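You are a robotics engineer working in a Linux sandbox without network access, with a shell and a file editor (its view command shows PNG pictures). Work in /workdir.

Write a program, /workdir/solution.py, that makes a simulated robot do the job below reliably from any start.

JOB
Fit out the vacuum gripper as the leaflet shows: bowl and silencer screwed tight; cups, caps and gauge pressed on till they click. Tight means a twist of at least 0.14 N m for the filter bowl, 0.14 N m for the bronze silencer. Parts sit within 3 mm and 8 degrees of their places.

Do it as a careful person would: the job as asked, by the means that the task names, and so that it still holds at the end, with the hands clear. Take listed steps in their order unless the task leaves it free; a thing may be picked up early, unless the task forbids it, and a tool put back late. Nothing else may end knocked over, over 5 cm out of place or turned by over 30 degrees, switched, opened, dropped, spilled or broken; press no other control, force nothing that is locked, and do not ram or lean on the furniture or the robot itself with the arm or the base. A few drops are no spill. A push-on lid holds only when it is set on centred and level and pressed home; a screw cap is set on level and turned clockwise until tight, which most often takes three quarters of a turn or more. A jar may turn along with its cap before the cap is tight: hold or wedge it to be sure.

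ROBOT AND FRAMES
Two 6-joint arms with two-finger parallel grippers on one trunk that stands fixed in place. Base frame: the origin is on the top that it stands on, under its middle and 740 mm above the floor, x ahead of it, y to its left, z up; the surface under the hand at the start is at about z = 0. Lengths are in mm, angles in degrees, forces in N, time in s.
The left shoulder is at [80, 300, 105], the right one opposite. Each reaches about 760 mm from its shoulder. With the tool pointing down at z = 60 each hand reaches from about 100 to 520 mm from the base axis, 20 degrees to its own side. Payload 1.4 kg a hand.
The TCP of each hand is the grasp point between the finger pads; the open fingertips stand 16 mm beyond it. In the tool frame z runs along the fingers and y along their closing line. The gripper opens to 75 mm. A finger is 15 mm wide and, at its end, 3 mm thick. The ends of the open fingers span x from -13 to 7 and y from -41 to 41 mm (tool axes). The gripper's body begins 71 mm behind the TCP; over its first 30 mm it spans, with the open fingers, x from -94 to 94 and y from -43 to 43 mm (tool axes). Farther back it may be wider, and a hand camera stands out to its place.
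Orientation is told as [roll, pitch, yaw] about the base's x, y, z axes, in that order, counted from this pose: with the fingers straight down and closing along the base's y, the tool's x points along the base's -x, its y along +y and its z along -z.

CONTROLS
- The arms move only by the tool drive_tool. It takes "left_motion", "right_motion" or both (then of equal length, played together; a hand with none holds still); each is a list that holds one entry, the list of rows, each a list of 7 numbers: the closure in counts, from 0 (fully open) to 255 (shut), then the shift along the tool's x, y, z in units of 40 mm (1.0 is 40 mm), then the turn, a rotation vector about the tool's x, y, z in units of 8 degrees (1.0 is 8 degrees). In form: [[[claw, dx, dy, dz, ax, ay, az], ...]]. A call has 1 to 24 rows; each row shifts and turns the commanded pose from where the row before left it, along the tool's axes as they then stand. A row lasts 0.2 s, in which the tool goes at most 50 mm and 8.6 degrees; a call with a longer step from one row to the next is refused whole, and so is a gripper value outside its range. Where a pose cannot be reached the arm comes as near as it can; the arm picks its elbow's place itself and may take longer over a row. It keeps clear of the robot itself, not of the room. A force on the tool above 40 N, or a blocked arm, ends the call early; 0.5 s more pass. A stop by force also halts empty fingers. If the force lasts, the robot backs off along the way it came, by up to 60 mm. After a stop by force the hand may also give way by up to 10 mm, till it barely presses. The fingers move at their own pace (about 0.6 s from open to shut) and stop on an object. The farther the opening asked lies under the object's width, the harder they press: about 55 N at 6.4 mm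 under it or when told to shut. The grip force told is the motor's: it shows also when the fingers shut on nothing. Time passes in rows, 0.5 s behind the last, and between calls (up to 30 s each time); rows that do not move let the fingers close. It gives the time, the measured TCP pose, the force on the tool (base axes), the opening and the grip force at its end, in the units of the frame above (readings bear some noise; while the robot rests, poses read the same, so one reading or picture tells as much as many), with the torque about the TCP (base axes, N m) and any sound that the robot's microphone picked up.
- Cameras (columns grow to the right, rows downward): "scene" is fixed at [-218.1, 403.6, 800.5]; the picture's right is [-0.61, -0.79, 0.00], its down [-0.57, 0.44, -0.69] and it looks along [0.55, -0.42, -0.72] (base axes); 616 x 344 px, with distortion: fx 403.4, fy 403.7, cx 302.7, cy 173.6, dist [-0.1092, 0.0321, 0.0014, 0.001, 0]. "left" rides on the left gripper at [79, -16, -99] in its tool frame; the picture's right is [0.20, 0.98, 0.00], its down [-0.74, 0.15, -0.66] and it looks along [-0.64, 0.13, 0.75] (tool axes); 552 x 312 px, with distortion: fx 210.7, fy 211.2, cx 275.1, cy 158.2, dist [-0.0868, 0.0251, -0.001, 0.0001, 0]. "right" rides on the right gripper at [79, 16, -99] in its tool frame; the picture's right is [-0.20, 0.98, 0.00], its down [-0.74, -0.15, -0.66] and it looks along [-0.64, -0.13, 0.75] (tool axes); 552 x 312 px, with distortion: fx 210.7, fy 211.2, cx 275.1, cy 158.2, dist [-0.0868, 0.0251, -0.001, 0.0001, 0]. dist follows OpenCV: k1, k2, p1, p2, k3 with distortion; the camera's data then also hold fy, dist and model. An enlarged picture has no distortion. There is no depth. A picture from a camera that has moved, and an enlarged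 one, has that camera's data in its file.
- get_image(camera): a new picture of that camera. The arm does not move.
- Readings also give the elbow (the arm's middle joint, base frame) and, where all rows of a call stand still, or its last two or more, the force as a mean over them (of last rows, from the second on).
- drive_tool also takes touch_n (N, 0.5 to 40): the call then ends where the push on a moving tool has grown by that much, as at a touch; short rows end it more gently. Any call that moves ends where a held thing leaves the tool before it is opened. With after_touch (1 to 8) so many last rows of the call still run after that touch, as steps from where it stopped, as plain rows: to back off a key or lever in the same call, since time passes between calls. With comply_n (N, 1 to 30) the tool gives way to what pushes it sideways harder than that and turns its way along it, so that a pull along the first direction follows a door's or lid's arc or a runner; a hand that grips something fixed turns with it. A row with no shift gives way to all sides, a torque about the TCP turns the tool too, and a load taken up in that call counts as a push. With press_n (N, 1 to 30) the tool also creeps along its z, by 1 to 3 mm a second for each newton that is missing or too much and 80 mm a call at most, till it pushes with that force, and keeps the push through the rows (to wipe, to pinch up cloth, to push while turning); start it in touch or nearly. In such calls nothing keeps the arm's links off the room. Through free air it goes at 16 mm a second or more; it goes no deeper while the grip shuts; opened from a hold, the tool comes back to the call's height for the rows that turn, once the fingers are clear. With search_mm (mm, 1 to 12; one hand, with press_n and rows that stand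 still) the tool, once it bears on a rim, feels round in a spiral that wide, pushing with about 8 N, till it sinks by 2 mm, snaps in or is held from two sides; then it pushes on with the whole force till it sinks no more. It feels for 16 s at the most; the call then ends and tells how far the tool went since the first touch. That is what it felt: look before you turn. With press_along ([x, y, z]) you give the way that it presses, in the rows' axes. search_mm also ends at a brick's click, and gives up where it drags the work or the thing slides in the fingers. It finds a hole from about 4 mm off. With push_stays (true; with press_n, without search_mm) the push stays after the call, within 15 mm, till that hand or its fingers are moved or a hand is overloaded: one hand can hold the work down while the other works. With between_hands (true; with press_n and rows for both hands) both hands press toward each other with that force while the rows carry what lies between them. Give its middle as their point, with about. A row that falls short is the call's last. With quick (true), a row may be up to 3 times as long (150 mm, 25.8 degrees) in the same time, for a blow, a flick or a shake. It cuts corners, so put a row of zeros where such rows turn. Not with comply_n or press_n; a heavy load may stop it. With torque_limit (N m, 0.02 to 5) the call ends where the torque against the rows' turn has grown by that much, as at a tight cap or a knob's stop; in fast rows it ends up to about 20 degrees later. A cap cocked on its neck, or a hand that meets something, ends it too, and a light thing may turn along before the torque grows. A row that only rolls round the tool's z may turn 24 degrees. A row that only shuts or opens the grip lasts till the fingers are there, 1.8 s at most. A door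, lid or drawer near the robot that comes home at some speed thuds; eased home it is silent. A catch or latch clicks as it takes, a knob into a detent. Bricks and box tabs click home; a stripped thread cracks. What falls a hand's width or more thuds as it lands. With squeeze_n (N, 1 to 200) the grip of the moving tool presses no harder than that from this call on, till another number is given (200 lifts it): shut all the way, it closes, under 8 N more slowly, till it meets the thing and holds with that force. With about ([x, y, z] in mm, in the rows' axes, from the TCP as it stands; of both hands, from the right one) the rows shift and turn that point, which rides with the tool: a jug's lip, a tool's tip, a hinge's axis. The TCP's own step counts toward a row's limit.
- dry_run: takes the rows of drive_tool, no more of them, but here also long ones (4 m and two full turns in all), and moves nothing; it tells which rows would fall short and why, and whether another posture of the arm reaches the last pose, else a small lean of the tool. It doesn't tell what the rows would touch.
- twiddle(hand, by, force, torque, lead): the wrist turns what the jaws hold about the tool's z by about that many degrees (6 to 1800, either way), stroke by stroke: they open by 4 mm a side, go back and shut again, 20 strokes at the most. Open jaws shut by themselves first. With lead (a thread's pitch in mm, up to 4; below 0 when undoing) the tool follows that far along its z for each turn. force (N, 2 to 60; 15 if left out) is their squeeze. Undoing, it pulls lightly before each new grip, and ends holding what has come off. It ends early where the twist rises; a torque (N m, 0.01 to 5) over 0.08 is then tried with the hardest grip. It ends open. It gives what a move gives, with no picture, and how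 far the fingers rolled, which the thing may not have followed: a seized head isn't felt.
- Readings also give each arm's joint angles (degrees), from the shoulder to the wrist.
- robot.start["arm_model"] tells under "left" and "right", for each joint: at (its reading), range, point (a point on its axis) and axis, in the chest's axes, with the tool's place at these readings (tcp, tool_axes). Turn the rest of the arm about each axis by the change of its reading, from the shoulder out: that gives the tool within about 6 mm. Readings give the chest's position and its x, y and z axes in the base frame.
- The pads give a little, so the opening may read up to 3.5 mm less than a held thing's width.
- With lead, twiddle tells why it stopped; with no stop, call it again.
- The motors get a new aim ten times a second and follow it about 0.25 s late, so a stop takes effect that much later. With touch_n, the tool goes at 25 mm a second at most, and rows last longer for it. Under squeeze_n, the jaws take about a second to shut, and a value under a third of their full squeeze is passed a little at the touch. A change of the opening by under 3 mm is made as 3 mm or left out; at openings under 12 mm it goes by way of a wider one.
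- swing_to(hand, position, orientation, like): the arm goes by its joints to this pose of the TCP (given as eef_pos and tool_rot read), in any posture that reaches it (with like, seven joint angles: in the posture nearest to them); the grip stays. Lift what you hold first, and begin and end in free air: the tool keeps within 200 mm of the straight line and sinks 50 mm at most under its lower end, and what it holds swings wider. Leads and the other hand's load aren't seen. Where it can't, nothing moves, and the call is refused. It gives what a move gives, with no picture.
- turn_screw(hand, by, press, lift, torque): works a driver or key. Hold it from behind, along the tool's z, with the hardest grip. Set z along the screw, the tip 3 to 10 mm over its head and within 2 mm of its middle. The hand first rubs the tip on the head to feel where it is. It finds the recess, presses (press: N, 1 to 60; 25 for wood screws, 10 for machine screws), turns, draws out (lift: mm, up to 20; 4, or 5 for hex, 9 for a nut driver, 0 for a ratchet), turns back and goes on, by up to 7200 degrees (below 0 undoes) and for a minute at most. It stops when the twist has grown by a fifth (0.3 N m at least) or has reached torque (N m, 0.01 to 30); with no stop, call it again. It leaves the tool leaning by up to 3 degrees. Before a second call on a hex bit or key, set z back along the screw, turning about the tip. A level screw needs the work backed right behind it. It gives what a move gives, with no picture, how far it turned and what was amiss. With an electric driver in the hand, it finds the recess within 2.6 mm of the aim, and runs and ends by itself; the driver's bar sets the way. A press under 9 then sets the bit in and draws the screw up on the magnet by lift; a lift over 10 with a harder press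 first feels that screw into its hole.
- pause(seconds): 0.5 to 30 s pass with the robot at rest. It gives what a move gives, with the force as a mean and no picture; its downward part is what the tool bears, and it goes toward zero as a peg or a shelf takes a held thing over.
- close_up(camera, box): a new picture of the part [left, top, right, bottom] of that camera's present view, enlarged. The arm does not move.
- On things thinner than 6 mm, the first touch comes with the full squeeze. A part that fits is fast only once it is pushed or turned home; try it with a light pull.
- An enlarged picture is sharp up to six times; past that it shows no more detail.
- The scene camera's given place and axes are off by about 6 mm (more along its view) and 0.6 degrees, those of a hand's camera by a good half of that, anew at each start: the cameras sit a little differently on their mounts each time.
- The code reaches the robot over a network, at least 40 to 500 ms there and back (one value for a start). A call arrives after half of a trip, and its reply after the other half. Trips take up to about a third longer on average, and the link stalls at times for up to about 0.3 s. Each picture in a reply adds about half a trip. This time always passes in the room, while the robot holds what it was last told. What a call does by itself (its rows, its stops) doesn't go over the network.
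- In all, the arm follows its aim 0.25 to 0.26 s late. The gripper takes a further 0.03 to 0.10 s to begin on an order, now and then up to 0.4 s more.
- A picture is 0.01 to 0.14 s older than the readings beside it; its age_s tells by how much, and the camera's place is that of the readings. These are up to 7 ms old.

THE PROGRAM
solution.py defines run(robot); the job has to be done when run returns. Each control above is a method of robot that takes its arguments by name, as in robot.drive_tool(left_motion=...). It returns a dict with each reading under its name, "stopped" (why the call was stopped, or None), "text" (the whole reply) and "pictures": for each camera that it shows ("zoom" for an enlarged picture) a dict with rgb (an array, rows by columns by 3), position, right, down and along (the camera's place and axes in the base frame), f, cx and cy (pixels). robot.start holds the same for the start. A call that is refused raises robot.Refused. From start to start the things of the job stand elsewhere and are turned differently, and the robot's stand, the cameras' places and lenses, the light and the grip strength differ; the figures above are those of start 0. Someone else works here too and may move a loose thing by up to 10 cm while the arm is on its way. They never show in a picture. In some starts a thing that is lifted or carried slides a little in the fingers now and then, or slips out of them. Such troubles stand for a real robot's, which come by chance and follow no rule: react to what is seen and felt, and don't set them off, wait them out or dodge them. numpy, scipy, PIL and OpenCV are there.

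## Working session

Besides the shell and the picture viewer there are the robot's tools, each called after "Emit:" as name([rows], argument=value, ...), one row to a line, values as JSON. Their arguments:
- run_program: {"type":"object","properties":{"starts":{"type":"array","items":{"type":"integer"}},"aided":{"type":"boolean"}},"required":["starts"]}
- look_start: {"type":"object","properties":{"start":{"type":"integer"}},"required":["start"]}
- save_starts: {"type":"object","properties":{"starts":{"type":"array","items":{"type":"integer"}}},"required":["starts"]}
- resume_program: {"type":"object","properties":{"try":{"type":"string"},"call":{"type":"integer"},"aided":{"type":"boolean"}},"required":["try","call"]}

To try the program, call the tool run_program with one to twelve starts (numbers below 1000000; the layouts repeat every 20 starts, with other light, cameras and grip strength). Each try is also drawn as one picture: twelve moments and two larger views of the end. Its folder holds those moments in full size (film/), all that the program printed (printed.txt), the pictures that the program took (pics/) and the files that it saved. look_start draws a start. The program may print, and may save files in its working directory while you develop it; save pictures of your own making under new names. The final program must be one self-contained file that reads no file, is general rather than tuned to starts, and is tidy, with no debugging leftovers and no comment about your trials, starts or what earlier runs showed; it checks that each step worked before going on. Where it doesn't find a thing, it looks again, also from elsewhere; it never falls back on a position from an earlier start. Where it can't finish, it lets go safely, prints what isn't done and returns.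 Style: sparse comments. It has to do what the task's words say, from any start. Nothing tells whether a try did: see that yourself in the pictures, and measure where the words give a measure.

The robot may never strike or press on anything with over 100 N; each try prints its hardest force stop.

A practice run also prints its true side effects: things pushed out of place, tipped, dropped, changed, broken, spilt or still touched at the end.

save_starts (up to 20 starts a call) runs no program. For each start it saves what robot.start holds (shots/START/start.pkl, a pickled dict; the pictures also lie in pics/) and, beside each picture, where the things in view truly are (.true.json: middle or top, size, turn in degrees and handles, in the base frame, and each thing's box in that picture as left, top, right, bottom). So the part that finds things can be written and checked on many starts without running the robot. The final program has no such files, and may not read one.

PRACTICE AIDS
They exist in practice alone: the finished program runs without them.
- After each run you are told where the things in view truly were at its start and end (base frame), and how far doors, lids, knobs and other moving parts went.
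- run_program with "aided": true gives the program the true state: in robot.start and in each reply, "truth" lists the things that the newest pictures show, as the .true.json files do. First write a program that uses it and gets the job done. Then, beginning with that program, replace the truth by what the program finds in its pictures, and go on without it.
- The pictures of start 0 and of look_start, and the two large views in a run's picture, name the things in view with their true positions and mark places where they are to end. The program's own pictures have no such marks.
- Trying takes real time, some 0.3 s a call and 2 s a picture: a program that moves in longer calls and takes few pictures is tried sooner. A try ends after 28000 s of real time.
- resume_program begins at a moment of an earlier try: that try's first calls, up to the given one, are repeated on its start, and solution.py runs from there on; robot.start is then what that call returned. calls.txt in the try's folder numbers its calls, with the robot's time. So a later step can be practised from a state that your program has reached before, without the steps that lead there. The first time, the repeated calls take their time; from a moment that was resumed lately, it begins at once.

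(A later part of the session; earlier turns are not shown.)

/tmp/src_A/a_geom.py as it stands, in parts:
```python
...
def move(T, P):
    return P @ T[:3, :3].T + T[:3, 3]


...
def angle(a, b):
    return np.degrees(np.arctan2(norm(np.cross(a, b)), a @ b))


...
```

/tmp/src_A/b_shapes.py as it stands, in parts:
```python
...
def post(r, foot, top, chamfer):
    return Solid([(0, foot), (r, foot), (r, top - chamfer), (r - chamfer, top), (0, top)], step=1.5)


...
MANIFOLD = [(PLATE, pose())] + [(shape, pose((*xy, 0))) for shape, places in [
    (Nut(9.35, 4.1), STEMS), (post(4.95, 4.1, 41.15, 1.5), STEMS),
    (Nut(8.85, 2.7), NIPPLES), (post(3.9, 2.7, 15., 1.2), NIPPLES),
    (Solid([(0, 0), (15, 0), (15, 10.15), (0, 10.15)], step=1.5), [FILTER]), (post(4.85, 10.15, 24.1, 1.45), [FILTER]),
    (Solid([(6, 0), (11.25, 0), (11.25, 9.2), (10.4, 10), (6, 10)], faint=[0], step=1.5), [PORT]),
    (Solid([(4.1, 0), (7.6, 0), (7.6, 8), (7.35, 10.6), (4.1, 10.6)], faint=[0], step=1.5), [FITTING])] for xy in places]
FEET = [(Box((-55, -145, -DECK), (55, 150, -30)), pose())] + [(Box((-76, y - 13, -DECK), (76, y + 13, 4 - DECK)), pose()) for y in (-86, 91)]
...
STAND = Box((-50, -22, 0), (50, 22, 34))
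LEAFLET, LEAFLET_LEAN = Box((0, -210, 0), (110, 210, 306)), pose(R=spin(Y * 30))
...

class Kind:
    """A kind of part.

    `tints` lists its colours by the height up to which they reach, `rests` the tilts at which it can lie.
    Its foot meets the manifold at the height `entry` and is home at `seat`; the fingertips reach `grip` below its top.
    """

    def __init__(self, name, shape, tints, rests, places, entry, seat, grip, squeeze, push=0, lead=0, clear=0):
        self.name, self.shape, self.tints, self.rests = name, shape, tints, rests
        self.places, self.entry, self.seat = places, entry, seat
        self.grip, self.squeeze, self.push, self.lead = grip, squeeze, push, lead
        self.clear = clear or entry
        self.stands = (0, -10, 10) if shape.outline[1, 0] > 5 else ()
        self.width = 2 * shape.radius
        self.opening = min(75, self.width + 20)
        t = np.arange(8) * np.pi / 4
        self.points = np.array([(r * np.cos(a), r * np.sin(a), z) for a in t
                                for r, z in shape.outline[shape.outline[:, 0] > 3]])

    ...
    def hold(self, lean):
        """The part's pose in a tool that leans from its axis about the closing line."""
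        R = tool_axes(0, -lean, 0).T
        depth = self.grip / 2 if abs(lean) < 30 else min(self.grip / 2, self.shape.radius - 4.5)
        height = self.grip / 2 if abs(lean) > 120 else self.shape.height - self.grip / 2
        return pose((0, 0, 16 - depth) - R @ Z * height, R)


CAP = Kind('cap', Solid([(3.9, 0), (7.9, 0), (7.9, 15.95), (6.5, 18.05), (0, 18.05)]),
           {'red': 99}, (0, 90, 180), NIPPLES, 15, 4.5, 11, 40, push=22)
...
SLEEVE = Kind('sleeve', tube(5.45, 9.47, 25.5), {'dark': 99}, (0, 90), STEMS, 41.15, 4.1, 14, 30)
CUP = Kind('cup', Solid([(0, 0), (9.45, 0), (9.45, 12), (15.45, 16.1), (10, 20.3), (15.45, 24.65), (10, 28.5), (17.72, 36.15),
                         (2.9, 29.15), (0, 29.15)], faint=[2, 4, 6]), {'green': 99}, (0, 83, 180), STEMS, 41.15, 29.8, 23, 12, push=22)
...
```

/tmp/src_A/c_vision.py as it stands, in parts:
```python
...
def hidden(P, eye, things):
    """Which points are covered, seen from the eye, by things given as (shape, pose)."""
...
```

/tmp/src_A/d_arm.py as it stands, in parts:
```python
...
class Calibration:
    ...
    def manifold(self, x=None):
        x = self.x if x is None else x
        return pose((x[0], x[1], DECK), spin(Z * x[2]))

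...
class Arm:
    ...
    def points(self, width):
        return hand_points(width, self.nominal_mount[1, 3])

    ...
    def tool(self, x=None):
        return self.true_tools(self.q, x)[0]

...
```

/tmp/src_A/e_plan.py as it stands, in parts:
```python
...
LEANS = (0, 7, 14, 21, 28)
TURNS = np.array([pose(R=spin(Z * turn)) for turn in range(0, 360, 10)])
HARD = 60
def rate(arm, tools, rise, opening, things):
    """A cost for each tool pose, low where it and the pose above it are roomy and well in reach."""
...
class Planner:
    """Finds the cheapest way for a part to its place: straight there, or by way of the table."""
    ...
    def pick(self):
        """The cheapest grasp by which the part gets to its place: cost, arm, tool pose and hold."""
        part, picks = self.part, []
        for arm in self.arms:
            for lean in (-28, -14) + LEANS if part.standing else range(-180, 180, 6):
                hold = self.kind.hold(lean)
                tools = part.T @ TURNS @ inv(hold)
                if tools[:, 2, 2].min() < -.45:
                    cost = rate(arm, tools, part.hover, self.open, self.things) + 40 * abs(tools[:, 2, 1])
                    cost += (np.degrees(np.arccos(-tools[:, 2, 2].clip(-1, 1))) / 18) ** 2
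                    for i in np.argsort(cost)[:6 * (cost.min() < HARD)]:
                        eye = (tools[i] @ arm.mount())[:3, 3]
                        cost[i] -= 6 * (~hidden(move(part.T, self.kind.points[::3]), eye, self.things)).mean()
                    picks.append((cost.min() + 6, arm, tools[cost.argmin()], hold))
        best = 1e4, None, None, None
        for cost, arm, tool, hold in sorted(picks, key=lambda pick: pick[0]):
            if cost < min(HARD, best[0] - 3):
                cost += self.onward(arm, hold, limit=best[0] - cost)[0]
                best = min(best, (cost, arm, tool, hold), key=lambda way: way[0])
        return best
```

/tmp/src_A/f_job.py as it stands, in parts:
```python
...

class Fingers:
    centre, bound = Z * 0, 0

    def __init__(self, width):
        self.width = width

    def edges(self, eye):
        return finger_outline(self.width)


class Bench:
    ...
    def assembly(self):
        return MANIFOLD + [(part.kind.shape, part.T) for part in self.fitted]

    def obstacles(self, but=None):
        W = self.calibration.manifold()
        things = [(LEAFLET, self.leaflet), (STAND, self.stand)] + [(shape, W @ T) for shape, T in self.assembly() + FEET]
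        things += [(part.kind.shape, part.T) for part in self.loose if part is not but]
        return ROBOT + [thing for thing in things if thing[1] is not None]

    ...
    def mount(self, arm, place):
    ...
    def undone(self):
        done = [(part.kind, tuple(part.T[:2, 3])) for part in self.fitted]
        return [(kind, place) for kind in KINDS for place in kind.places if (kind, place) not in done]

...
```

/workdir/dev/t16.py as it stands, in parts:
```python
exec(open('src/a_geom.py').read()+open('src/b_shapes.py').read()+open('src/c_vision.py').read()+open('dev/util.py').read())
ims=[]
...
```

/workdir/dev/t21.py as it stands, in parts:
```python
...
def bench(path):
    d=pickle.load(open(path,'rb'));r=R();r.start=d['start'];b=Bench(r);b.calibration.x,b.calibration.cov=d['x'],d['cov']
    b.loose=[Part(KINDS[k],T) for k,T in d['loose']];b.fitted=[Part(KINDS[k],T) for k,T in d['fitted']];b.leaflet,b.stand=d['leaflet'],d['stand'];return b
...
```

```bash
cd /workdir; cat src/c_vision.py src/c_zfind.py
```

```text
# ---------------------------------------------------------------- pictures and edge fitting

def hidden(P, eye, things):
    """Which points are covered, seen from the eye, by things given as (shape, pose)."""
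    ray, far = unit(eye - P), norm(eye - P, axis=1)
    covered = np.zeros(len(P), bool)
    for shape, T in things:
        to = move(T, shape.centre) - P
        t = (to * ray).sum(1)
        i = np.flatnonzero(~covered & (t > -shape.bound) & ((to * to).sum(1) - t * t < shape.bound ** 2))
        if len(i):
            back = inv(T)
            covered[i] = shape.blocks(move(back, P[i]), unit(ray[i] @ back[:3, :3].T), far[i])
    return covered


def sample(image, u):
    flat = u.reshape(len(u), -1, 2).astype(np.float32)
    values = cv2.remap(image, flat[..., 0], flat[..., 1], cv2.INTER_LINEAR, borderMode=cv2.BORDER_REPLICATE)
    return values.reshape(u.shape[:-1] + image.shape[2:])


class View:
    """A picture; T is the camera's pose, at first as it was read."""
    BORDER = 160

    def __init__(self, picture):
        self.rgb = np.asarray(picture['rgb'], np.float32)
        self.f, self.middle = picture['f'], np.array([picture['cx'], picture['cy']])
        axes = Rot.from_matrix(np.array([picture['right'], picture['down'], picture['along']]).T)
        self.T = pose(picture['position'], axes.as_matrix())
        self.size = np.array(self.rgb.shape[1::-1])
        self.masked = np.zeros(self.rgb.shape[:2], np.uint8)
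        self.tone = np.sqrt(self.rgb / 255 + .01)
        self.smooth = cv2.GaussianBlur(self.tone, (0, 0), .7)
        self.grain = np.median(norm(self.smooth[:, 2:] - self.smooth[:, :-2], axis=2)) / 2
        self.edge_maps = None

    def pixel(self, Q):
        return Q[..., :2] / np.maximum(Q[..., 2:], 1) * self.f + self.middle

    def project(self, P):
        return self.pixel(move(inv(self.T), P))

    def ground(self, u, z):
        ray = np.concatenate([(u - self.middle) / self.f, np.ones(np.shape(u)[:-1] + (1,))], -1) @ self.T[:3, :3].T
        return self.T[:3, 3] + ray * (z - self.T[2, 3]) / np.minimum(ray[..., 2:], -1e-3)

    def shows(self, u):
        x, y = np.clip(u, 0, self.size - 1).astype(int).T
        return ((u > 2) & (u < self.size - 3)).all(1) & (self.masked[y, x] == 0)

    def hull(self, u, grow=0):
        mask = np.zeros_like(self.masked)
        corners = cv2.convexHull(np.round(np.clip(u, -1e4, 1e4)).astype(np.int32))
        cv2.fillConvexPoly(mask, corners, 1)
        if grow:
            cv2.polylines(mask, [corners], True, 1, int(2 * grow))
        return mask

    def trace(self, M, P, D):
        """Pixels, edge normals and camera coordinates of edge points P with directions D under the pose M."""
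        Q = move(M, P)
        u = self.pixel(Q)
        t = unit(self.pixel(Q + .05 * D @ M[:3, :3].T) - u)
        return u, np.c_[-t[:, 1], t[:, 0]], Q

    def nearest_edges(self, u, n, reach):
        s = np.arange(-reach - 1.5, reach + 1.6, .5)
        line = u[:, None] + s[:, None] * n[:, None]
        along = n[:, None, ::-1] * [1, -1]
        profile = sum(sample(self.smooth, line + k * along) for k in (-1.5, 0, 1.5)) / 3
        slope = norm(profile[:, 3:] - profile[:, :-3], axis=2) / 1.5
        a, b, c = slope[:, :-2], slope[:, 1:-1], slope[:, 2:]
        offset = (s[2:-3] + .25) + .25 * (a - c) / np.minimum(a - 2 * b + c, -1e-9)
        peak = (b >= a) & (b > c) & (b > max(.007, 1.7 * self.grain))
        strength = np.where(peak, np.minimum(b / .06, 1), 0)
        best = (np.sqrt(strength) * np.exp(-2 * np.minimum(abs(offset) / reach, 5) ** 2)).argmax(1)
        i = np.arange(len(u))
        return np.where(peak[i, best], offset[i, best], 0), strength[i, best]

    def best_shifts(self, u, n, reach):
        """The shifts that lay the most edge points on edges of their direction, with their scores."""
        if self.edge_maps is None:
            soft = cv2.GaussianBlur(self.tone, (0, 0), 1.)
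            gx, gy = cv2.Sobel(soft, cv2.CV_32F, 1, 0) / 8, cv2.Sobel(soft, cv2.CV_32F, 0, 1) / 8
            a, b = (gx * gx - gy * gy).sum(2), 2 * (gx * gy).sum(2)
            power, way = np.hypot(a, b), np.arctan2(b, a) / 2
            maps = [power / (power + .018 ** 2) * np.cos(way - k * np.pi / 8) ** 8 for k in range(8)]
            maps = [cv2.GaussianBlur(cv2.dilate(m, np.ones((2, 2))), (0, 0), 1.2) - .08 for m in maps]
            self.edge_maps = [np.pad(m * (self.masked == 0), self.BORDER) for m in maps]
        reach = int(min(reach, self.BORDER / 2 - 1))
        ways = np.round(np.arctan2(n[:, 1], n[:, 0]) * 8 / np.pi).astype(int) % 8
        near = ((u > -reach) & (u < self.size + reach)).all(1)
        total = np.zeros((2 * reach + 1,) * 2, np.float32)
        for (x, y), k in zip(np.round(u[near] + .5).astype(int) + self.BORDER - reach, ways[near]):
            total += self.edge_maps[k][y:y + 2 * reach + 1, x:x + 2 * reach + 1]
        peaks = np.argwhere(total == cv2.dilate(total, np.ones((5, 5))))
        return [(total[y, x], np.array([x, y]) - reach) for y, x in peaks[np.argsort(-total[tuple(peaks.T)])[:4]]]


class Fit:
    """Fits a rigid set of things to the edges in a view.

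    M takes the set's frame to the camera's. Each column of `freedom` is a twist in the
    set's frame (mm, degrees) of the size by which M may be wrong.
    """

    def __init__(self, view, things, M, freedom, covers=()):
        self.view, self.things, self.covers = view, things, list(covers)
        self.start, self.freedom = M, freedom
        self.x = np.zeros(freedom.shape[1])
        self.share = self.count = self.score = 0

    @property
    def M(self):
        return self.start @ twist(self.freedom @ self.x)

    def spread(self):
        return self.freedom @ inv(self.information) @ self.freedom.T

    def outline(self):
        eye = inv(self.M)[:3, 3]
        edges = []
        for shape, T in self.things:
            P, D = shape.edges(move(inv(T), eye))
            edges.append((move(T, P), D @ T[:3, :3].T))
        P, D = join(edges)
        Q = move(self.M, P)
        keep = (Q[:, 2] > 20) & (abs(self.view.pixel(Q) - self.view.size / 2) < self.view.size / 2 + 80).all(1)
        keep[keep] = ~hidden(P[keep], eye, list(self.things) + self.covers)
        return P[keep], D[keep]

    def flow(self, P):
        """How the points' pixels change with x."""
        u = self.view.pixel(move(self.M, P))
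        steps = [self.start @ twist(self.freedom @ (self.x + e)) for e in np.eye(len(self.x)) * 1e-3]
        return np.stack([self.view.pixel(move(M, P)) - u for M in steps], -1) * 1e3

    def guesses(self, spread=3., step=2.2):
        """Tries the ways in which the outline may deform, each with all shifts; the best come first."""
        P, D = self.outline()
        thin = slice(None, None, 1 + len(P) // 350)
        P, D = P[thin], D[thin]
        if len(P) < 12:
            return []
        flow = self.flow(P)
        shift = flow.mean(0)
        to_x = shift.T @ inv(shift @ shift.T + np.eye(2))
        still = np.eye(len(self.x)) - to_x @ shift
        _, sizes, modes = np.linalg.svd(((flow - shift) @ still).reshape(-1, len(self.x)), full_matrices=False)
        tries = np.zeros((1, len(self.x)))
        for size, mode in zip(sizes[:3] / np.sqrt(len(P)), modes @ still.T):
            n = min(int(.75 * spread * size / step), 3)
            tries = (tries[:, None] + np.arange(-n, n + 1)[:, None] * mode * .75 * spread / (n + .5)).reshape(-1, len(self.x))
        reach = spread * norm(shift, 2) + 2
        found = []
        for x in self.x + tries:
            u, n, _ = self.view.trace(self.start @ twist(self.freedom @ x), P, D)
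            found += [(score, x + to_x @ d) for score, d in self.view.best_shifts(u, n, reach)]
        distinct = []
        for _, x in sorted(found, key=lambda f: -f[0])[:60]:
            if all(np.sqrt(((flow @ (x - other)) ** 2).sum(1).mean()) > 3 for other in distinct):
                distinct.append(x)
        return distinct

    def solve(self, tries=5):
        """The best of the fits that grow from the first guesses; more are tried while none is good."""
        fits = [self]
        for k, x in enumerate(self.guesses()[:7]):
            if k >= tries and max(fit.share for fit in fits) > .66:
                break
            fit = Fit(self.view, self.things, self.start, self.freedom, self.covers)
            fit.x = x
            fits.append(fit.refine() if 0 < fit.refine().share < .66 else fit)
        return max(fits, key=lambda fit: fit.score - fit.x @ fit.x / 4 if fit.count else -1e9)

    def refine(self, reaches=(6, 4, 3, 3, 2, 2)):
        for k, reach in enumerate(reaches):
            if k in (0, 2):
                outline = self.outline()
            u, n, _ = self.view.trace(self.M, *outline)
            seen = self.view.shows(u)
            if seen.sum() < 12:
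                self.share = self.count = self.score = 0
                return self
            gap, strength = self.view.nearest_edges(u[seen], n[seen], reach)
            J = (self.flow(outline[0][seen]) * n[seen, :, None]).sum(1)
            dx = np.zeros_like(self.x)
            for _ in range(6):
                w = strength / (1 + (4 * (gap - J @ dx) / reach) ** 2)
                self.information = J.T @ (J * w[:, None]) + np.eye(len(dx))
                dx = np.linalg.solve(self.information, J.T @ (w * gap) - self.x)
            self.x = self.x + dx
        hit = (strength > 0) & (abs(gap - J @ dx) < .8)
        self.count, self.share, self.score = hit.sum(), hit.mean(), np.sqrt(strength)[hit].sum()
        return self


def freedoms(shift, turn, about=(0, 0, 0), axes=np.eye(3)):
    """Twists along and around the given axes through a point; zero sizes are left out."""
    columns = [np.r_[s * a, 0, 0, 0] for s, a in zip(np.broadcast_to(shift, 3), axes.T) if s]
    columns += [np.r_[np.cross(about, np.radians(t * a)), t * a] for t, a in zip(np.broadcast_to(turn, 3), axes.T) if t]
    return np.array(columns).T


# ---------------------------------------------------------------- finding things by colour

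def tint_maps(view):
    """Masks of the pixels by their colour relative to the table's."""
    log = np.log(cv2.GaussianBlur(view.rgb, (0, 0), .8) + 8)
    colour = np.dstack([log[..., :2] - log[..., 2:], log.mean(2)])
    free = colour[view.masked == 0][::7]
    table = np.median(free[np.argsort(free[:, 0] + free[:, 1])[:len(free) // 3]], 0)
    like = free[norm((free - table)[:, :2], axis=1) < .1]
    red, green, light = np.moveaxis(colour - [*np.median(like[:, :2], 0), np.percentile(like[:, 2], 65)], 2, 0)
    maps = {'table': (np.hypot(red, green) < .12) & (light > -1.05), 'red': red > 2.4 * np.maximum(green, .08) + .25,
            'green': (green > .25) & (green > red + .15), 'warm': (red > .62) & (green > .3) & (red < 2.4 * green + .25)}
    plain = ~np.any(list(maps.values()), 0)
    maps.update(plain=plain, dark=plain & (light < -.3), light=plain & (light > -.8), white=plain & (light > -.05),
                glass=plain & (abs(light + .25) < .6))
    return maps


def locate(views, inside, outside, low, high, yaws):
    """Where a light thing stands, by points that lie on it and on the table around it; with a score up to 1."""
    points = np.vstack([inside, outside])
    sign = np.r_[np.ones(len(inside)), -np.ones(len(outside))]
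    maps = [tint_maps(view) for view in views]
    maps = [np.pad((m['light'] * 1. - m['table']) * (view.masked == 0), 1) for m, view in zip(maps, views)]
    for step in (16, 4):
        xy = np.mgrid[low[0]:high[0] + 1:step, low[1]:high[1] + 1:step].reshape(2, -1).T
        scores = []
        for yaw in yaws:
            P = np.pad(xy, ((0, 0), (0, 1)))[:, None] + points @ spin(Z * yaw).T
            votes = 0
            for view, m in zip(views, maps):
                u = np.clip(view.project(P) + 1.5, 0, view.size + 1).astype(int)
                votes = votes + m[u[..., 1], u[..., 0]]
            scores.append((np.clip(votes, -1, 1) * sign).mean(1))
        k, i = np.unravel_index(np.argmax(scores), np.shape(scores))
        best, low, high, yaws = (*xy[i], yaws[k]), xy[i] - 20, xy[i] + 20, yaws[k] + np.arange(-6, 6.1, 1.5)
    return np.array(best), np.max(scores)


def frame_points(low, high, margins):
    """Points (x, y) on rectangles that lie outside the given one by each of the margins."""
    points = []
    for m in margins:
        (x0, y0), (x1, y1) = np.array(low) - m, np.array(high) + m
        points += [(x, y) for x in (x0, x1) for y in np.linspace(y0, y1, 9)]
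        points += [(x, y) for y in (y0, y1) for x in np.linspace(x0, x1, 7)]
    return np.array(points)


def locate_manifold(views):
    inside, outside = (np.insert(frame_points((-55, -147), (55, 147), m), 2, DECK, 1) for m in [(-6, -20), (8, 25)])
    return locate(views, inside, outside, (150, -400), (550, 400), np.arange(0, 180, 10.))


def locate_leaflet(views):
    inside, outside = (frame_points((0, -210), (120, 210), m) for m in [(-4, -12), (5, 16)])
    inside, outside = (move(LEAFLET_LEAN, np.insert(p[p[:, 0] < 100, ::-1], 0, 0, 1)) for p in (inside, outside))
    (x, y, yaw), score = locate(views, inside, outside, (400, -450), (700, 450), np.arange(-40, 41, 8.))
    return pose((x, y, 0), spin(Z * yaw)) @ LEAFLET_LEAN, score


def hull_points(shape):
    if isinstance(shape, Box):
        return shape.corners
    return np.vstack([circle(shape.radius, z, 4)[0] for z in (shape.outline[:, 1].min(), shape.height)])


def patches(kind, eye):
    """Convex patches of one tint each that make up a part's look, from back to front."""
    o = kind.shape.outline
    pieces = [(a, b) for a, b in zip(o, o[1:]) if abs(b - a).max() > 2]
    pieces.sort(key=lambda piece: -abs((piece[0][1] + piece[1][1]) / 2 - eye[2]))
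    return [(np.vstack([circle(r + .01, z, 4)[0] for r, z in (a, b)]),
             next(tint for tint, top in kind.tints.items() if (a[1] + b[1]) / 2 < top)) for a, b in pieces]


def match(view, maps, look, T, key, reach):
    """Slides a thing's look over the tint maps; gives its score, up to 1, and the shift in pixels."""
    pixels = [view.project(move(T, points)) for points, _ in look]
    low, high = np.vstack(pixels).min(0), np.vstack(pixels).max(0)
    rim = int((high - low).min() / 7) + 2
    low, size = np.floor(low).astype(int) - rim, np.ceil(high - low).astype(int) + 2 * rim + 1
    if size.max() > 2 * view.size.max():
        return 0, np.zeros(2)
    names = sorted({tint for _, tint in look})
    painted = np.zeros(size[::-1], np.uint8)
    for u, (_, tint) in zip(pixels, look):
        cv2.fillConvexPoly(painted, cv2.convexHull(np.round(u - low).astype(np.int32)), names.index(tint) + 1)
    around = (cv2.dilate(painted, np.ones((2 * rim + 1,) * 2)) > 0) & (painted == 0)

    def votes(tint, where):
        window = cv2.warpAffine(maps[tint], np.c_[np.eye(2), reach - low], tuple(map(int, size + 2 * reach)), flags=cv2.INTER_NEAREST)
        return cv2.matchTemplate(window, where.astype(np.float32), cv2.TM_CCORR)

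    score = sum(votes(tint, painted == i + 1) for i, tint in enumerate(names)) - votes('+' + key, around)
    _, best, _, at = cv2.minMaxLoc(score)
    return best / (painted > 0).sum(), np.array(at) - reach


def blobs(view, mask, least, level=0):
    """The middles of the patches in a mask that cover so many square mm, with their areas."""
    _, _, stats, middles = cv2.connectedComponentsWithStats(cv2.morphologyEx(mask.astype(np.uint8), cv2.MORPH_OPEN, np.ones((2, 2))))
    areas = stats[1:, 4] * (move(inv(view.T), view.ground(middles[1:], level + 15))[:, 2] / view.f) ** 2
    return [(u, area) for u, area in zip(middles[1:], areas) if area > least]


def recognise(view, kinds, level=0):
    """The parts of these kinds, and the stand (as None), that rest on a level surface in view: (score, kind, pose)."""
    tints = tint_maps(view)
    maps = {tint: ((m * 2. - 1) * (view.masked == 0)).astype(np.float32) for tint, m in tints.items()}
    maps['glass'][tints['table']] = 0
    maps.update({'+' + tint: np.maximum(m, 0) for tint, m in maps.items()})
    found = []
    for kind in kinds:
        shape, key = (kind.shape, list(kind.tints)[-1]) if kind else (STAND, 'plain')
        anchor = shape.centre + Z * (list(kind.tints.values())[0] / 2 if kind and len(kind.tints) > 1 else 0)
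        poses = [pose(R=spin(Z * yaw)) for yaw in range(0, 180, 10)] if kind is None else [
            pose(Z * 21 * (kind is GAUGE and tilt == 0), spin(Z * yaw)) @ kind.resting(tilt)
            for tilt in kind.rests for yaw in range(0, 360 if tilt % 180 else 1, 15)]
        for u, area in blobs(view, maps[key] > 0, .4 * shape.bound ** 2, level):
            if area > 9 * shape.bound ** 2:
                continue
            tries = []
            for T in poses:
                height = level + move(T, anchor)[2]
                T = shifted(T, view.ground(u, height) - move(T, anchor))
                look = patches(kind, move(inv(T), view.T[:3, 3])) if kind else [(STAND.corners, 'plain')]
                score, d = match(view, maps, look, T, key, int(.6 * shape.bound * view.f / norm(T[:3, 3] - view.T[:3, 3])))
                tries.append((score, shifted(T, view.ground(u + d, height) - view.ground(u, height))))
            tries.sort(key=lambda t: -t[0])
            for score, T in tries[:4]:
                whole = view.project(move(T, hull_points(shape)))
                if score > max(.4, tries[0][0] - .12) and view.shows(whole).mean() > .5:
                    free = freedoms([2, 2, 3], [1, 1, 6], shape.centre, T[:3, :3].T)
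                    fit = Fit(view, [(shape, pose())], inv(view.T) @ T, free).refine()
                    found.append((score + fit.share + .05 * (T[2, 2] > .99), kind, T))
    chosen = []
    for score, kind, T in sorted(found, key=lambda f: -f[0]):
        if all((k is None) != (kind is None) and GAUGE in (k, kind) or norm((T - other)[:2, 3]) > 30 for _, k, other in chosen):
            chosen.append((score, kind, T))
    return chosen
```

```bash
cd /workdir; cat dev/head.py dev/t21.py dev/sum.py dev/l3.py dev/m.py dev/x12.py dev/x14.py
```

```text
import pickle, time, traceback, os, glob, sys
np.set_printoptions(suppress=True,linewidth=200,precision=1)
VERBOSE=False;KEEP=True;SPY=None
class Spy:
    def __init__(s,r): s.r=r; s.start=r.start; s.Refused=r.Refused; s.log=[]; s.n=0; s.truth=r.start.get('truth'); s.t=0; s.last=''
    def __getattr__(s,name):
        f=getattr(s.r,name)
        def call(**k):
            r=f(**k); s.n+=1; s.t=r.get('time_s',s.t)
            if r.get('truth'): s.truth=r['truth']
            s.log.append((name,k,{a:b for a,b in r.items() if a not in('pictures','truth')}))
            x=[l for l in r['text'].split('\n') if l and not l.startswith(('left_','right_','chest','time_s','left joints','right joints','the right tool went','the left tool went','truth'))and l!=s.last and name not in('close_up',) and l!='every row is in reach']
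            for l in x:
                if l.startswith('stops so far'): s.last=l
            if x: print(f'      [{s.n}] {name}:',' | '.join(x)[:400])
            return r
        return call
def note(what,view,fits,text,fit=None):
    n=SPY.n
    im=(255*(view.rgb[:,:,::-1]/255)**.7).astype(np.uint8);im[view.masked>0]//=2;im=cv2.resize(im,None,fx=1.5,fy=1.5,interpolation=cv2.INTER_CUBIC)
    for f in fits:
        u,_,_=view.trace(f.M,*f.outline())
        for x,y in u[view.shows(u)]: cv2.circle(im,(int((x+.5)*12-4),int((y+.5)*12-4)),5,(255,0,255),-1,cv2.LINE_AA,3)
    cv2.putText(im,f'{n} {what} {text}',(3,18),0,.65,(0,255,255),2);cv2.imwrite(f'n{n:04d}_{what}.jpg',im)
    if KEEP: pickle.dump(dict(rgb=view.rgb.astype(np.uint8),f=view.f,middle=view.middle,T=view.T,masked=np.packbits(view.masked),
       fit=fit and dict(M=fit.M,start=fit.start,freedom=fit.freedom,share=fit.share,count=fit.count)),open(f'v{n:04d}_{what}.pkl','wb'))
def after(owner,name):
    def deco(g):
        f=owner[name] if isinstance(owner,dict) else getattr(owner,name)
        def w(*a,**k):
            r=f(*a,**k);g(r,sys._getframe(1).f_code.co_name,*a,**k);return r
        owner.__setitem__(name,w) if isinstance(owner,dict) else setattr(owner,name,w)
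    return deco
def before(owner,name):
    def deco(g):
        f=getattr(owner,name)
        def w(*a,**k):
            g(*a,**k);return f(*a,**k)
        setattr(owner,name,w)
    return deco
def state(arm,site,tag=''):
    now=inv(site)@arm.tool()@arm.hold;print('   ',tag,'foot',now[:3,3],'lean',np.degrees(now[:2,2]),'F',arm.force,'tq',arm.torque*100,'lag',arm.lag(),'w',arm.width,'#',SPY.n)
@after(Fit,'solve')
def _(fit,who,*a,**k):
    what=who.replace('sight_','');text=f'{fit.share:.2f} {fit.count}'
    if VERBOSE or fit.share<.55: print(f'      [{SPY.n}] {what} {text}',fit.freedom@fit.x)
    if what=='held': print(f'    held {text}',fit.freedom@fit.x,'#',SPY.n)
    note(what,fit.view,[fit],text,fit)
@after(globals(),'recognise')
def _(found,who,view,kinds,level=0):
    note('near',view,[Fit(view,[(k.shape if k else STAND,pose())],inv(view.T)@T,np.zeros((6,1))) for s,k,T in found],' '.join(f'{k.name[:9] if k else "stand"} {s:.2f}' for s,k,T in found))
@after(globals(),'blobs')
def _(r,who,view,*a):
    if who=='survey': note('wide',view,[],'')
@after(globals(),'locate_manifold')
def _(r,*a): print('manifold',r)
@after(globals(),'locate_leaflet')
def _(r,*a): print('leaflet',twist_of(r[0]@inv(LEAFLET_LEAN)),r[1])
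@after(Arm,'lower')
def _(r,who,arm,site,*a): state(arm,site,f'{who} {r}')
@after(Bench,'ease')
def _(r,who,b,arm,site): state(arm,site,f'eased {r}')
@after(Arm,'turn')
def _(r,who,arm,site,deg,*a,**k):
    if who=='screw': state(arm,site,f'turn {deg} {r} twist {-arm.torque@arm.tool()[:3,2]:.2f}')
@after(Bench,'sight_placed')
def _(r,who,b,arm,kind,place): print('   result',None if r is None else round(r-kind.seat,1))
@before(Bench,'pick')
def _(b,arm,part,tool,hold): print(part.kind.name,'plan',arm.side,'tilt',round(angle(tool[:3,2],-Z)),'lean',round(np.degrees(np.arctan2(-hold[0,2],-hold[2,2]))),'at',part.centre,'#',SPY.n)
@before(Bench,'set_down')
def _(b,arm,T): print('   set down',T[:3,3],round(angle(T[:3,2],Z)),'#',SPY.n)
@before(Bench,'recover')
def _(b): print('   TROUBLE #',SPY.n)
@before(Bench,'survey')
def _(b,w,most): print('   survey',most,[k and k.name for k in b.missing()],'#',SPY.n)
@before(Bench,'search_deck')
def _(b): print('   search deck #',SPY.n)
@after(Bench,'install')
def _(r,who,b,*a): save(b,str(len(b.fitted)))
@after(Bench,'prepare')
def _(r,who,b): print('missing',[k and k.name for k in b.missing()]);save(b,'0')
def save(b,tag):
    P=lambda p:(KINDS.index(p.kind),p.T)
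    pickle.dump(dict(n=b.robot.n,x=b.calibration.x,cov=b.calibration.cov,loose=[P(p) for p in b.loose],fitted=[P(p) for p in b.fitted],leaflet=b.leaflet,stand=b.stand,
      arms=[(a.opening,a.held and P(a.held),a.hold,a.reply_now(),a.nominal_mount,a.command) for a in b.arms],start={k:v for k,v in b.robot.start.items() if k!='truth'}),open(f'state_{tag}.pkl','wb'))
    print('saved',tag,'at call',b.robot.n,'t',b.robot.t)
Arm.reply_now=lambda a:{k:v for k,v in a.reply.items() if k not in('pictures','truth')}
def restore(robot,path):
    d=pickle.load(open('/workdir/runs/'+path,'rb'));robot.start=d['start'];robot.n=d['n'];b=Bench(robot);b.calibration.x,b.calibration.cov=d['x'],d['cov']
    P=lambda p:Part(KINDS[p[0]],p[1])
    b.loose=[P(p) for p in d['loose']];b.fitted=[P(p) for p in d['fitted']];b.leaflet,b.stand=d.get('leaflet'),d.get('stand')
    for a,(o,h,H,r,m,*c) in zip(b.arms,d['arms']): a.opening,a.held,a.hold=o,h and P(h),H;a.take(r);a.command=a.read if len(c)==0 else c[0]
    return b
whole=run
def run(robot):
    global SPY
    SPY=robot=Spy(robot);out=sys.stdout;sys.stdout=open('log.txt','w',buffering=1);t0=time.process_time();end='done'
    try: main(robot)
    except Exception as e: traceback.print_exc(file=sys.stdout);end=repr(e)
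    sys.stdout.close();sys.stdout=out
    print(end,open('log.txt').read().splitlines()[-1][:200],'calls',robot.n,'t',robot.t,'cpu',round(time.process_time()-t0))
    pickle.dump(robot.log,open('log.pkl','wb'))
exec(open('dev/base.py').read())
class R: pass
NAMES={'blanking cap':CAP,'filter element':ELEMENT,'filter bowl':BOWL,'ejector cartridge':CARTRIDGE,'bronze silencer':SILENCER,'vacuum gauge':GAUGE,'spacer sleeve':SLEEVE,'suction cup':CUP}
def bench(path):
    d=pickle.load(open(path,'rb'));r=R();r.start=d['start'];b=Bench(r);b.calibration.x,b.calibration.cov=d['x'],d['cov']
    b.loose=[Part(KINDS[k],T) for k,T in d['loose']];b.fitted=[Part(KINDS[k],T) for k,T in d['fitted']];b.leaflet,b.stand=d['leaflet'],d['stand'];return b
if __name__=='__main__':
  for s in (43,59):
    b=bench(f'runs/019_start{s}/state_seen.pkl')
    for p in sorted(b.loose,key=lambda p:KINDS.index(p.kind)):
        if p.kind in(SLEEVE,CUP) and s==59: continue
        place=np.array(p.kind.places[0]);t=time.time();c,arm,tool,hold=Planner(b,p,place).pick();t=time.time()-t
        if arm is None: print(p.kind.name,'none');continue
        c2,stop=Planner(b,p,place).onward(arm,hold)
        print(f'{p.kind.name:15s} tilt {angle(p.T[:3,2],Z):.0f} cost {c:.1f} {arm.side} pick tilt {angle(tool[:3,2],-Z):.0f} lean {angle(hold[:3,2],-Z):.0f} cpu {t:.1f}',stop is not None and (stop[:3,3].round(),round(angle(stop[:3,2],Z))))
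import re,glob,sys,collections
for run in sorted(glob.glob(f'runs/{sys.argv[1]}*')):
    L=open(run+'/log.txt').read().splitlines();out=[];prev=0
    for i,l in enumerate(L):
        if re.match(r'[a-z ]+: ',l): out.append(l+' '+L[i+1].split('#')[-1].strip() if i+1<len(L) else l)
        elif 'drive_tool' in l and 'snap' not in l and 'against' not in l and 'torque' not in l: out.append(l.strip()[:110])
    steps=[int(m[1]) for l in L if (m:=re.match(r'saved \d+ at call (\d+)',l))]
    print(run[5:],steps[:1]+[b-a for a,b in zip(steps,steps[1:])],'blocked',sum('enter False' in l for l in L),'eased',[l.split()[1][0] for l in L if 'eased' in l])
    c=collections.OrderedDict()
    for o in out:
        k=re.sub(r' ?\[?\d+\]?','',o);c.setdefault(k,[]).append(re.findall(r'\d+',o)[-1 if o[0]!='[' else 0] if re.findall(r'\d+',o) else '')
    for k,v in c.items(): print('     ',k,len(v),v[:8])
import pickle,sys,glob,numpy as np
np.set_printoptions(suppress=True,linewidth=200,precision=1)
run=glob.glob(f'/workdir/runs/{sys.argv[1]}*')[0];L=pickle.load(open(run+'/log.pkl','rb'));off=int(sys.argv[4]) if len(sys.argv)>4 else 0
for i,(n,k,r) in enumerate(L,1+off):
    if int(sys.argv[2])<=i<=int(sys.argv[3]):
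        side='left' if 'left_motion' in k or k.get('camera')=='left' else 'right'
        if n=='drive_tool':
            rows=np.array(k[side+'_motion'][0]);o={a:b for a,b in k.items() if 'motion' not in a}
            print(i,side[0],len(rows),(rows[:,1:].sum(0)*[40,40,40,8,8,8]),o or '',np.array(r[side+'_eef_pos']),np.array(r[side+'_tool_rot']),'F',np.array(r[side+'_wrist_force']),'w',r[side+'_width'],r[side+'_grip_force'],r['stopped'] or '','SNAP'*('heard' in r['text']))
        else: print(i,n,r['text'][:200] if n=='dry_run' else '')
import sys,glob,cv2,numpy as np
exec(open('/workdir/dev/util.py').read())
run=glob.glob(f'/workdir/runs/{sys.argv[1]}*')[0];n=int(sys.argv[2]);sc=float(sys.argv[3]);fs=[]
for a in sys.argv[4:]:
    fs+=sorted(glob.glob(f'{run}/n{int(a):04d}_*.jpg') or glob.glob(f'{run}/pics/{int(a):03d}_*.png')) if a.isdigit() else sorted(glob.glob(f'{run}/{a}'))
mosaic([cv2.resize(cv2.imread(f),(828,472)) for f in fs],n,'/workdir/pics/a.png',sc)
main=whole
def main(robot):
    b=restore(robot,'021_start67/state_12.pkl');b.work();b.retire()
```

```bash
cd /workdir; python3 - <<'E'
import re
p='src/b_shapes.py' if 'class Kind' in open('src/b_shapes.py').read() else None
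print(p)
s=open(p).read()
s=s.replace("""        self.width = 2 * shape.radius
""","""        self.width, self.bulk = 2 * shape.radius, post(shape.radius, 0, shape.height, 1)
""")
open(p,'w').write(s)

p='src/e_plan.py';s=open(p).read()
old=s[s.index("                    for i in np.argsort(cost)[:6"):s.index("        best = 1e4, None, None, None")]
new="""                    i = cost < HARD
                    eyes = (tools[i] @ arm.mount())[:, :3, 3]
                    cost[i] += 25 * part.unseen(eyes + Z * part.hover, self.things) + 10 * part.unseen(eyes, self.things)
                    picks.append((cost.min(), arm, tools[cost.argmin()], hold))
"""
s=s.replace(old,new)
open(p,'w').write(s)

p='src/f_job.py';s=open(p).read()
s=s.replace("""

class Fingers:""","""
    def unseen(self, eyes, things):
        \"\"\"The share of it that the things hide from each of the eyes.\"\"\"
        P = move(self.T, self.kind.points[::3])
        return hidden(np.tile(P, (len(eyes), 1)), np.repeat(eyes, len(P), 0), things).reshape(len(eyes), len(P)).mean(1)


class Fingers:""")
s=s.replace("""        things = [(LEAFLET, self.leaflet), (STAND, self.stand)] + [(shape, W @ T) for shape, T in self.assembly() + FEET]
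        things += [(part.kind.shape, part.T) for part in self.loose if part is not but]
""","""        things = [(LEAFLET, self.leaflet), (STAND, self.stand)] + [(shape, W @ T) for shape, T in MANIFOLD + FEET]
        things += [(part.kind.bulk, W @ part.T) for part in self.fitted]
        things += [(part.kind.bulk, part.T) for part in self.loose if part is not but]
""")
open(p,'w').write(s)
E
cat dev/base.py
cat > dev/t42.py <<'E'
exec(open('dev/t21.py').read().split("if __name__")[0])
for path,kind in [('026_start78/state_10',SLEEVE),('026_start91/state_10',SLEEVE),('026_start83/state_13',CUP),('026_start74/state_10',SLEEVE),('026_start79/state_1',CAP),('026_start74/state_14',CUP)]:
    b=bench(f'runs/{path}.pkl');place=np.array([p for k,p in b.undone() if k is kind][0])
    for p in b.loose:
        if p.kind is not kind: continue
        t=time.time();pl=Planner(b,p,place);c,arm,tool,hold=pl.pick();t=time.time()-t
        if arm is None: print(path,p.centre,'none');continue
        eye=(tool@arm.mount())[:3,3]
        print(path,p.centre,f'cost {c:.1f} {arm.side} tilt {angle(tool[:3,2],-Z):.0f} lean {angle(hold[:3,2],-Z):.0f} cpu {t:.1f} unseen',100*p.unseen(np.array([eye+Z*p.hover,eye]),pl.things))
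E
python3 dev/t42.py
```

```text
src/b_shapes.py
import glob
exec(''.join(open(f).read() for f in sorted(glob.glob('src/[a-z]_*.py')))+open('dev/util.py').read())
def truth(s):
    return json.load(open(f'shots/{s%20}/pics/000_scene.true.json'))['things']
def tiles(s):
    return pickle.load(open(f'runs/018_start{s}/tiles.pkl','rb'))
S=[20,22,23,26,30,32,33,36,37,38]
026_start78/state_10 [410.69 -53.29  12.99] cost 51.2 right tilt 0 lean 0 cpu 0.3 unseen [ 91.67 100.  ]
026_start91/state_10 [364.55 279.61  12.75] cost 25.6 left tilt 28 lean 28 cpu 0.6 unseen [0. 0.]
026_start83/state_13 [465.3    7.88  17.05] cost 58.4 left tilt 14 lean 14 cpu 0.4 unseen [100.    94.74]
026_start83/state_13 [303.84  32.91  18.07] cost 18.5 left tilt 0 lean 0 cpu 0.9 unseen [ 0.   15.79]
026_start74/state_10 [478.84  63.23  12.75] cost 38.2 left tilt 28 lean 28 cpu 0.8 unseen [0. 0.]
026_start79/state_1 [269.54  23.98   9.02] cost 26.4 left tilt 28 lean 28 cpu 0.7 unseen [0. 0.]
026_start74/state_14 [165.93 242.84  18.07] cost 24.5 right tilt 28 lean 28 cpu 0.7 unseen [0. 0.]
```

```bash
cd /workdir; cat > dev/t43.py <<'E'
exec(open('dev/t21.py').read().split("if __name__")[0])
for path,kind in [('026_start78/state_10',SLEEVE),('026_start83/state_13',CUP)]:
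    b=bench(f'runs/{path}.pkl');place=np.array([p for k,p in b.undone() if k is kind][0])
    print(b.calibration.x[:3],b.arms[0].chain.limits.T)
    p=[p for p in b.loose if p.kind is kind][0];pl=Planner(b,p,place)
    print('in manifold frame',move(inv(b.calibration.manifold()),p.centre))
    for arm in b.arms:
        for lean in (-28,-14)+LEANS:
            hold=kind.hold(lean);tools=p.T@TURNS@inv(hold);cost=rate(arm,tools,p.hover,pl.open,pl.things)
            eyes=(tools@arm.mount())[:,:3,3];u=p.unseen(eyes+Z*p.hover,pl.things)
            print(arm.side,lean,[(int(np.degrees(np.arctan2(-t[1,0],-t[0,0]))),int(c),int(100*v)) for t,c,v in zip(tools,cost,u) if c<100])
E
python3 dev/t43.py; grep -n "plan\|TROUBLE" runs/026_start78/log.txt | tail -12;  grep -n "plan\|TROUBLE" runs/026_start83/log.txt | tail -6
```

```text
[ 382.25 -216.95   -2.91] [[-148.  -88.    2.  -88.    2. -118.]
 [ 173.  118.  175.   88.  178.  118.]]
in manifold frame [ 20.11 164.89 -33.01]
left -28 [(80, 46, 0)]
left -14 []
left 0 []
left 7 []
left 14 []
left 21 []
left 28 []
right -28 []
right -14 []
right 0 [(80, 16, 100), (89, 11, 91), (100, 96, 79)]
right 7 [(80, 60, 100), (89, 20, 100)]
right 14 []
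right 21 []
right 28 []
[384.51  53.84   0.68] [[-148.  -88.    2.  -88.    2. -118.]
 [ 173.  118.  175.   88.  178.  118.]]
in manifold frame [ 80.24 -46.92 -28.95]
left -28 []
left -14 []
left 0 []
left 7 []
left 14 [(0, 47, 100), (10, 16, 100)]
left 21 []
left 28 []
right -28 []
right -14 []
right 0 []
right 7 []
right 14 []
right 21 []
right 28 []
225:sleeve plan right tilt 0 lean 0 at [407.9 -51.9  12.8] # 1022
227:   TROUBLE # 1027
229:   TROUBLE # 1031
231:sleeve plan right tilt 0 lean 0 at [408.9 -51.9  12.8] # 1041
234:   TROUBLE # 1046
236:sleeve plan right tilt 0 lean 0 at [410.5 -52.5  12.8] # 1066
239:   TROUBLE # 1071
241:sleeve plan right tilt 0 lean 0 at [408.6 -52.4  12.8] # 1081
243:   TROUBLE # 1086
245:   TROUBLE # 1090
247:sleeve plan right tilt 0 lean 0 at [412.7 -53.3  12.8] # 1108
250:   TROUBLE # 1113
280:cup plan left tilt 14 lean 14 at [466.    8.1  18.1] # 1237
283:   TROUBLE # 1242
285:cup plan left tilt 14 lean 14 at [466.2   7.9  18.1] # 1252
288:   TROUBLE # 1257
290:cup plan left tilt 14 lean 14 at [466.    8.5  18.1] # 1267
293:   TROUBLE # 1272
```

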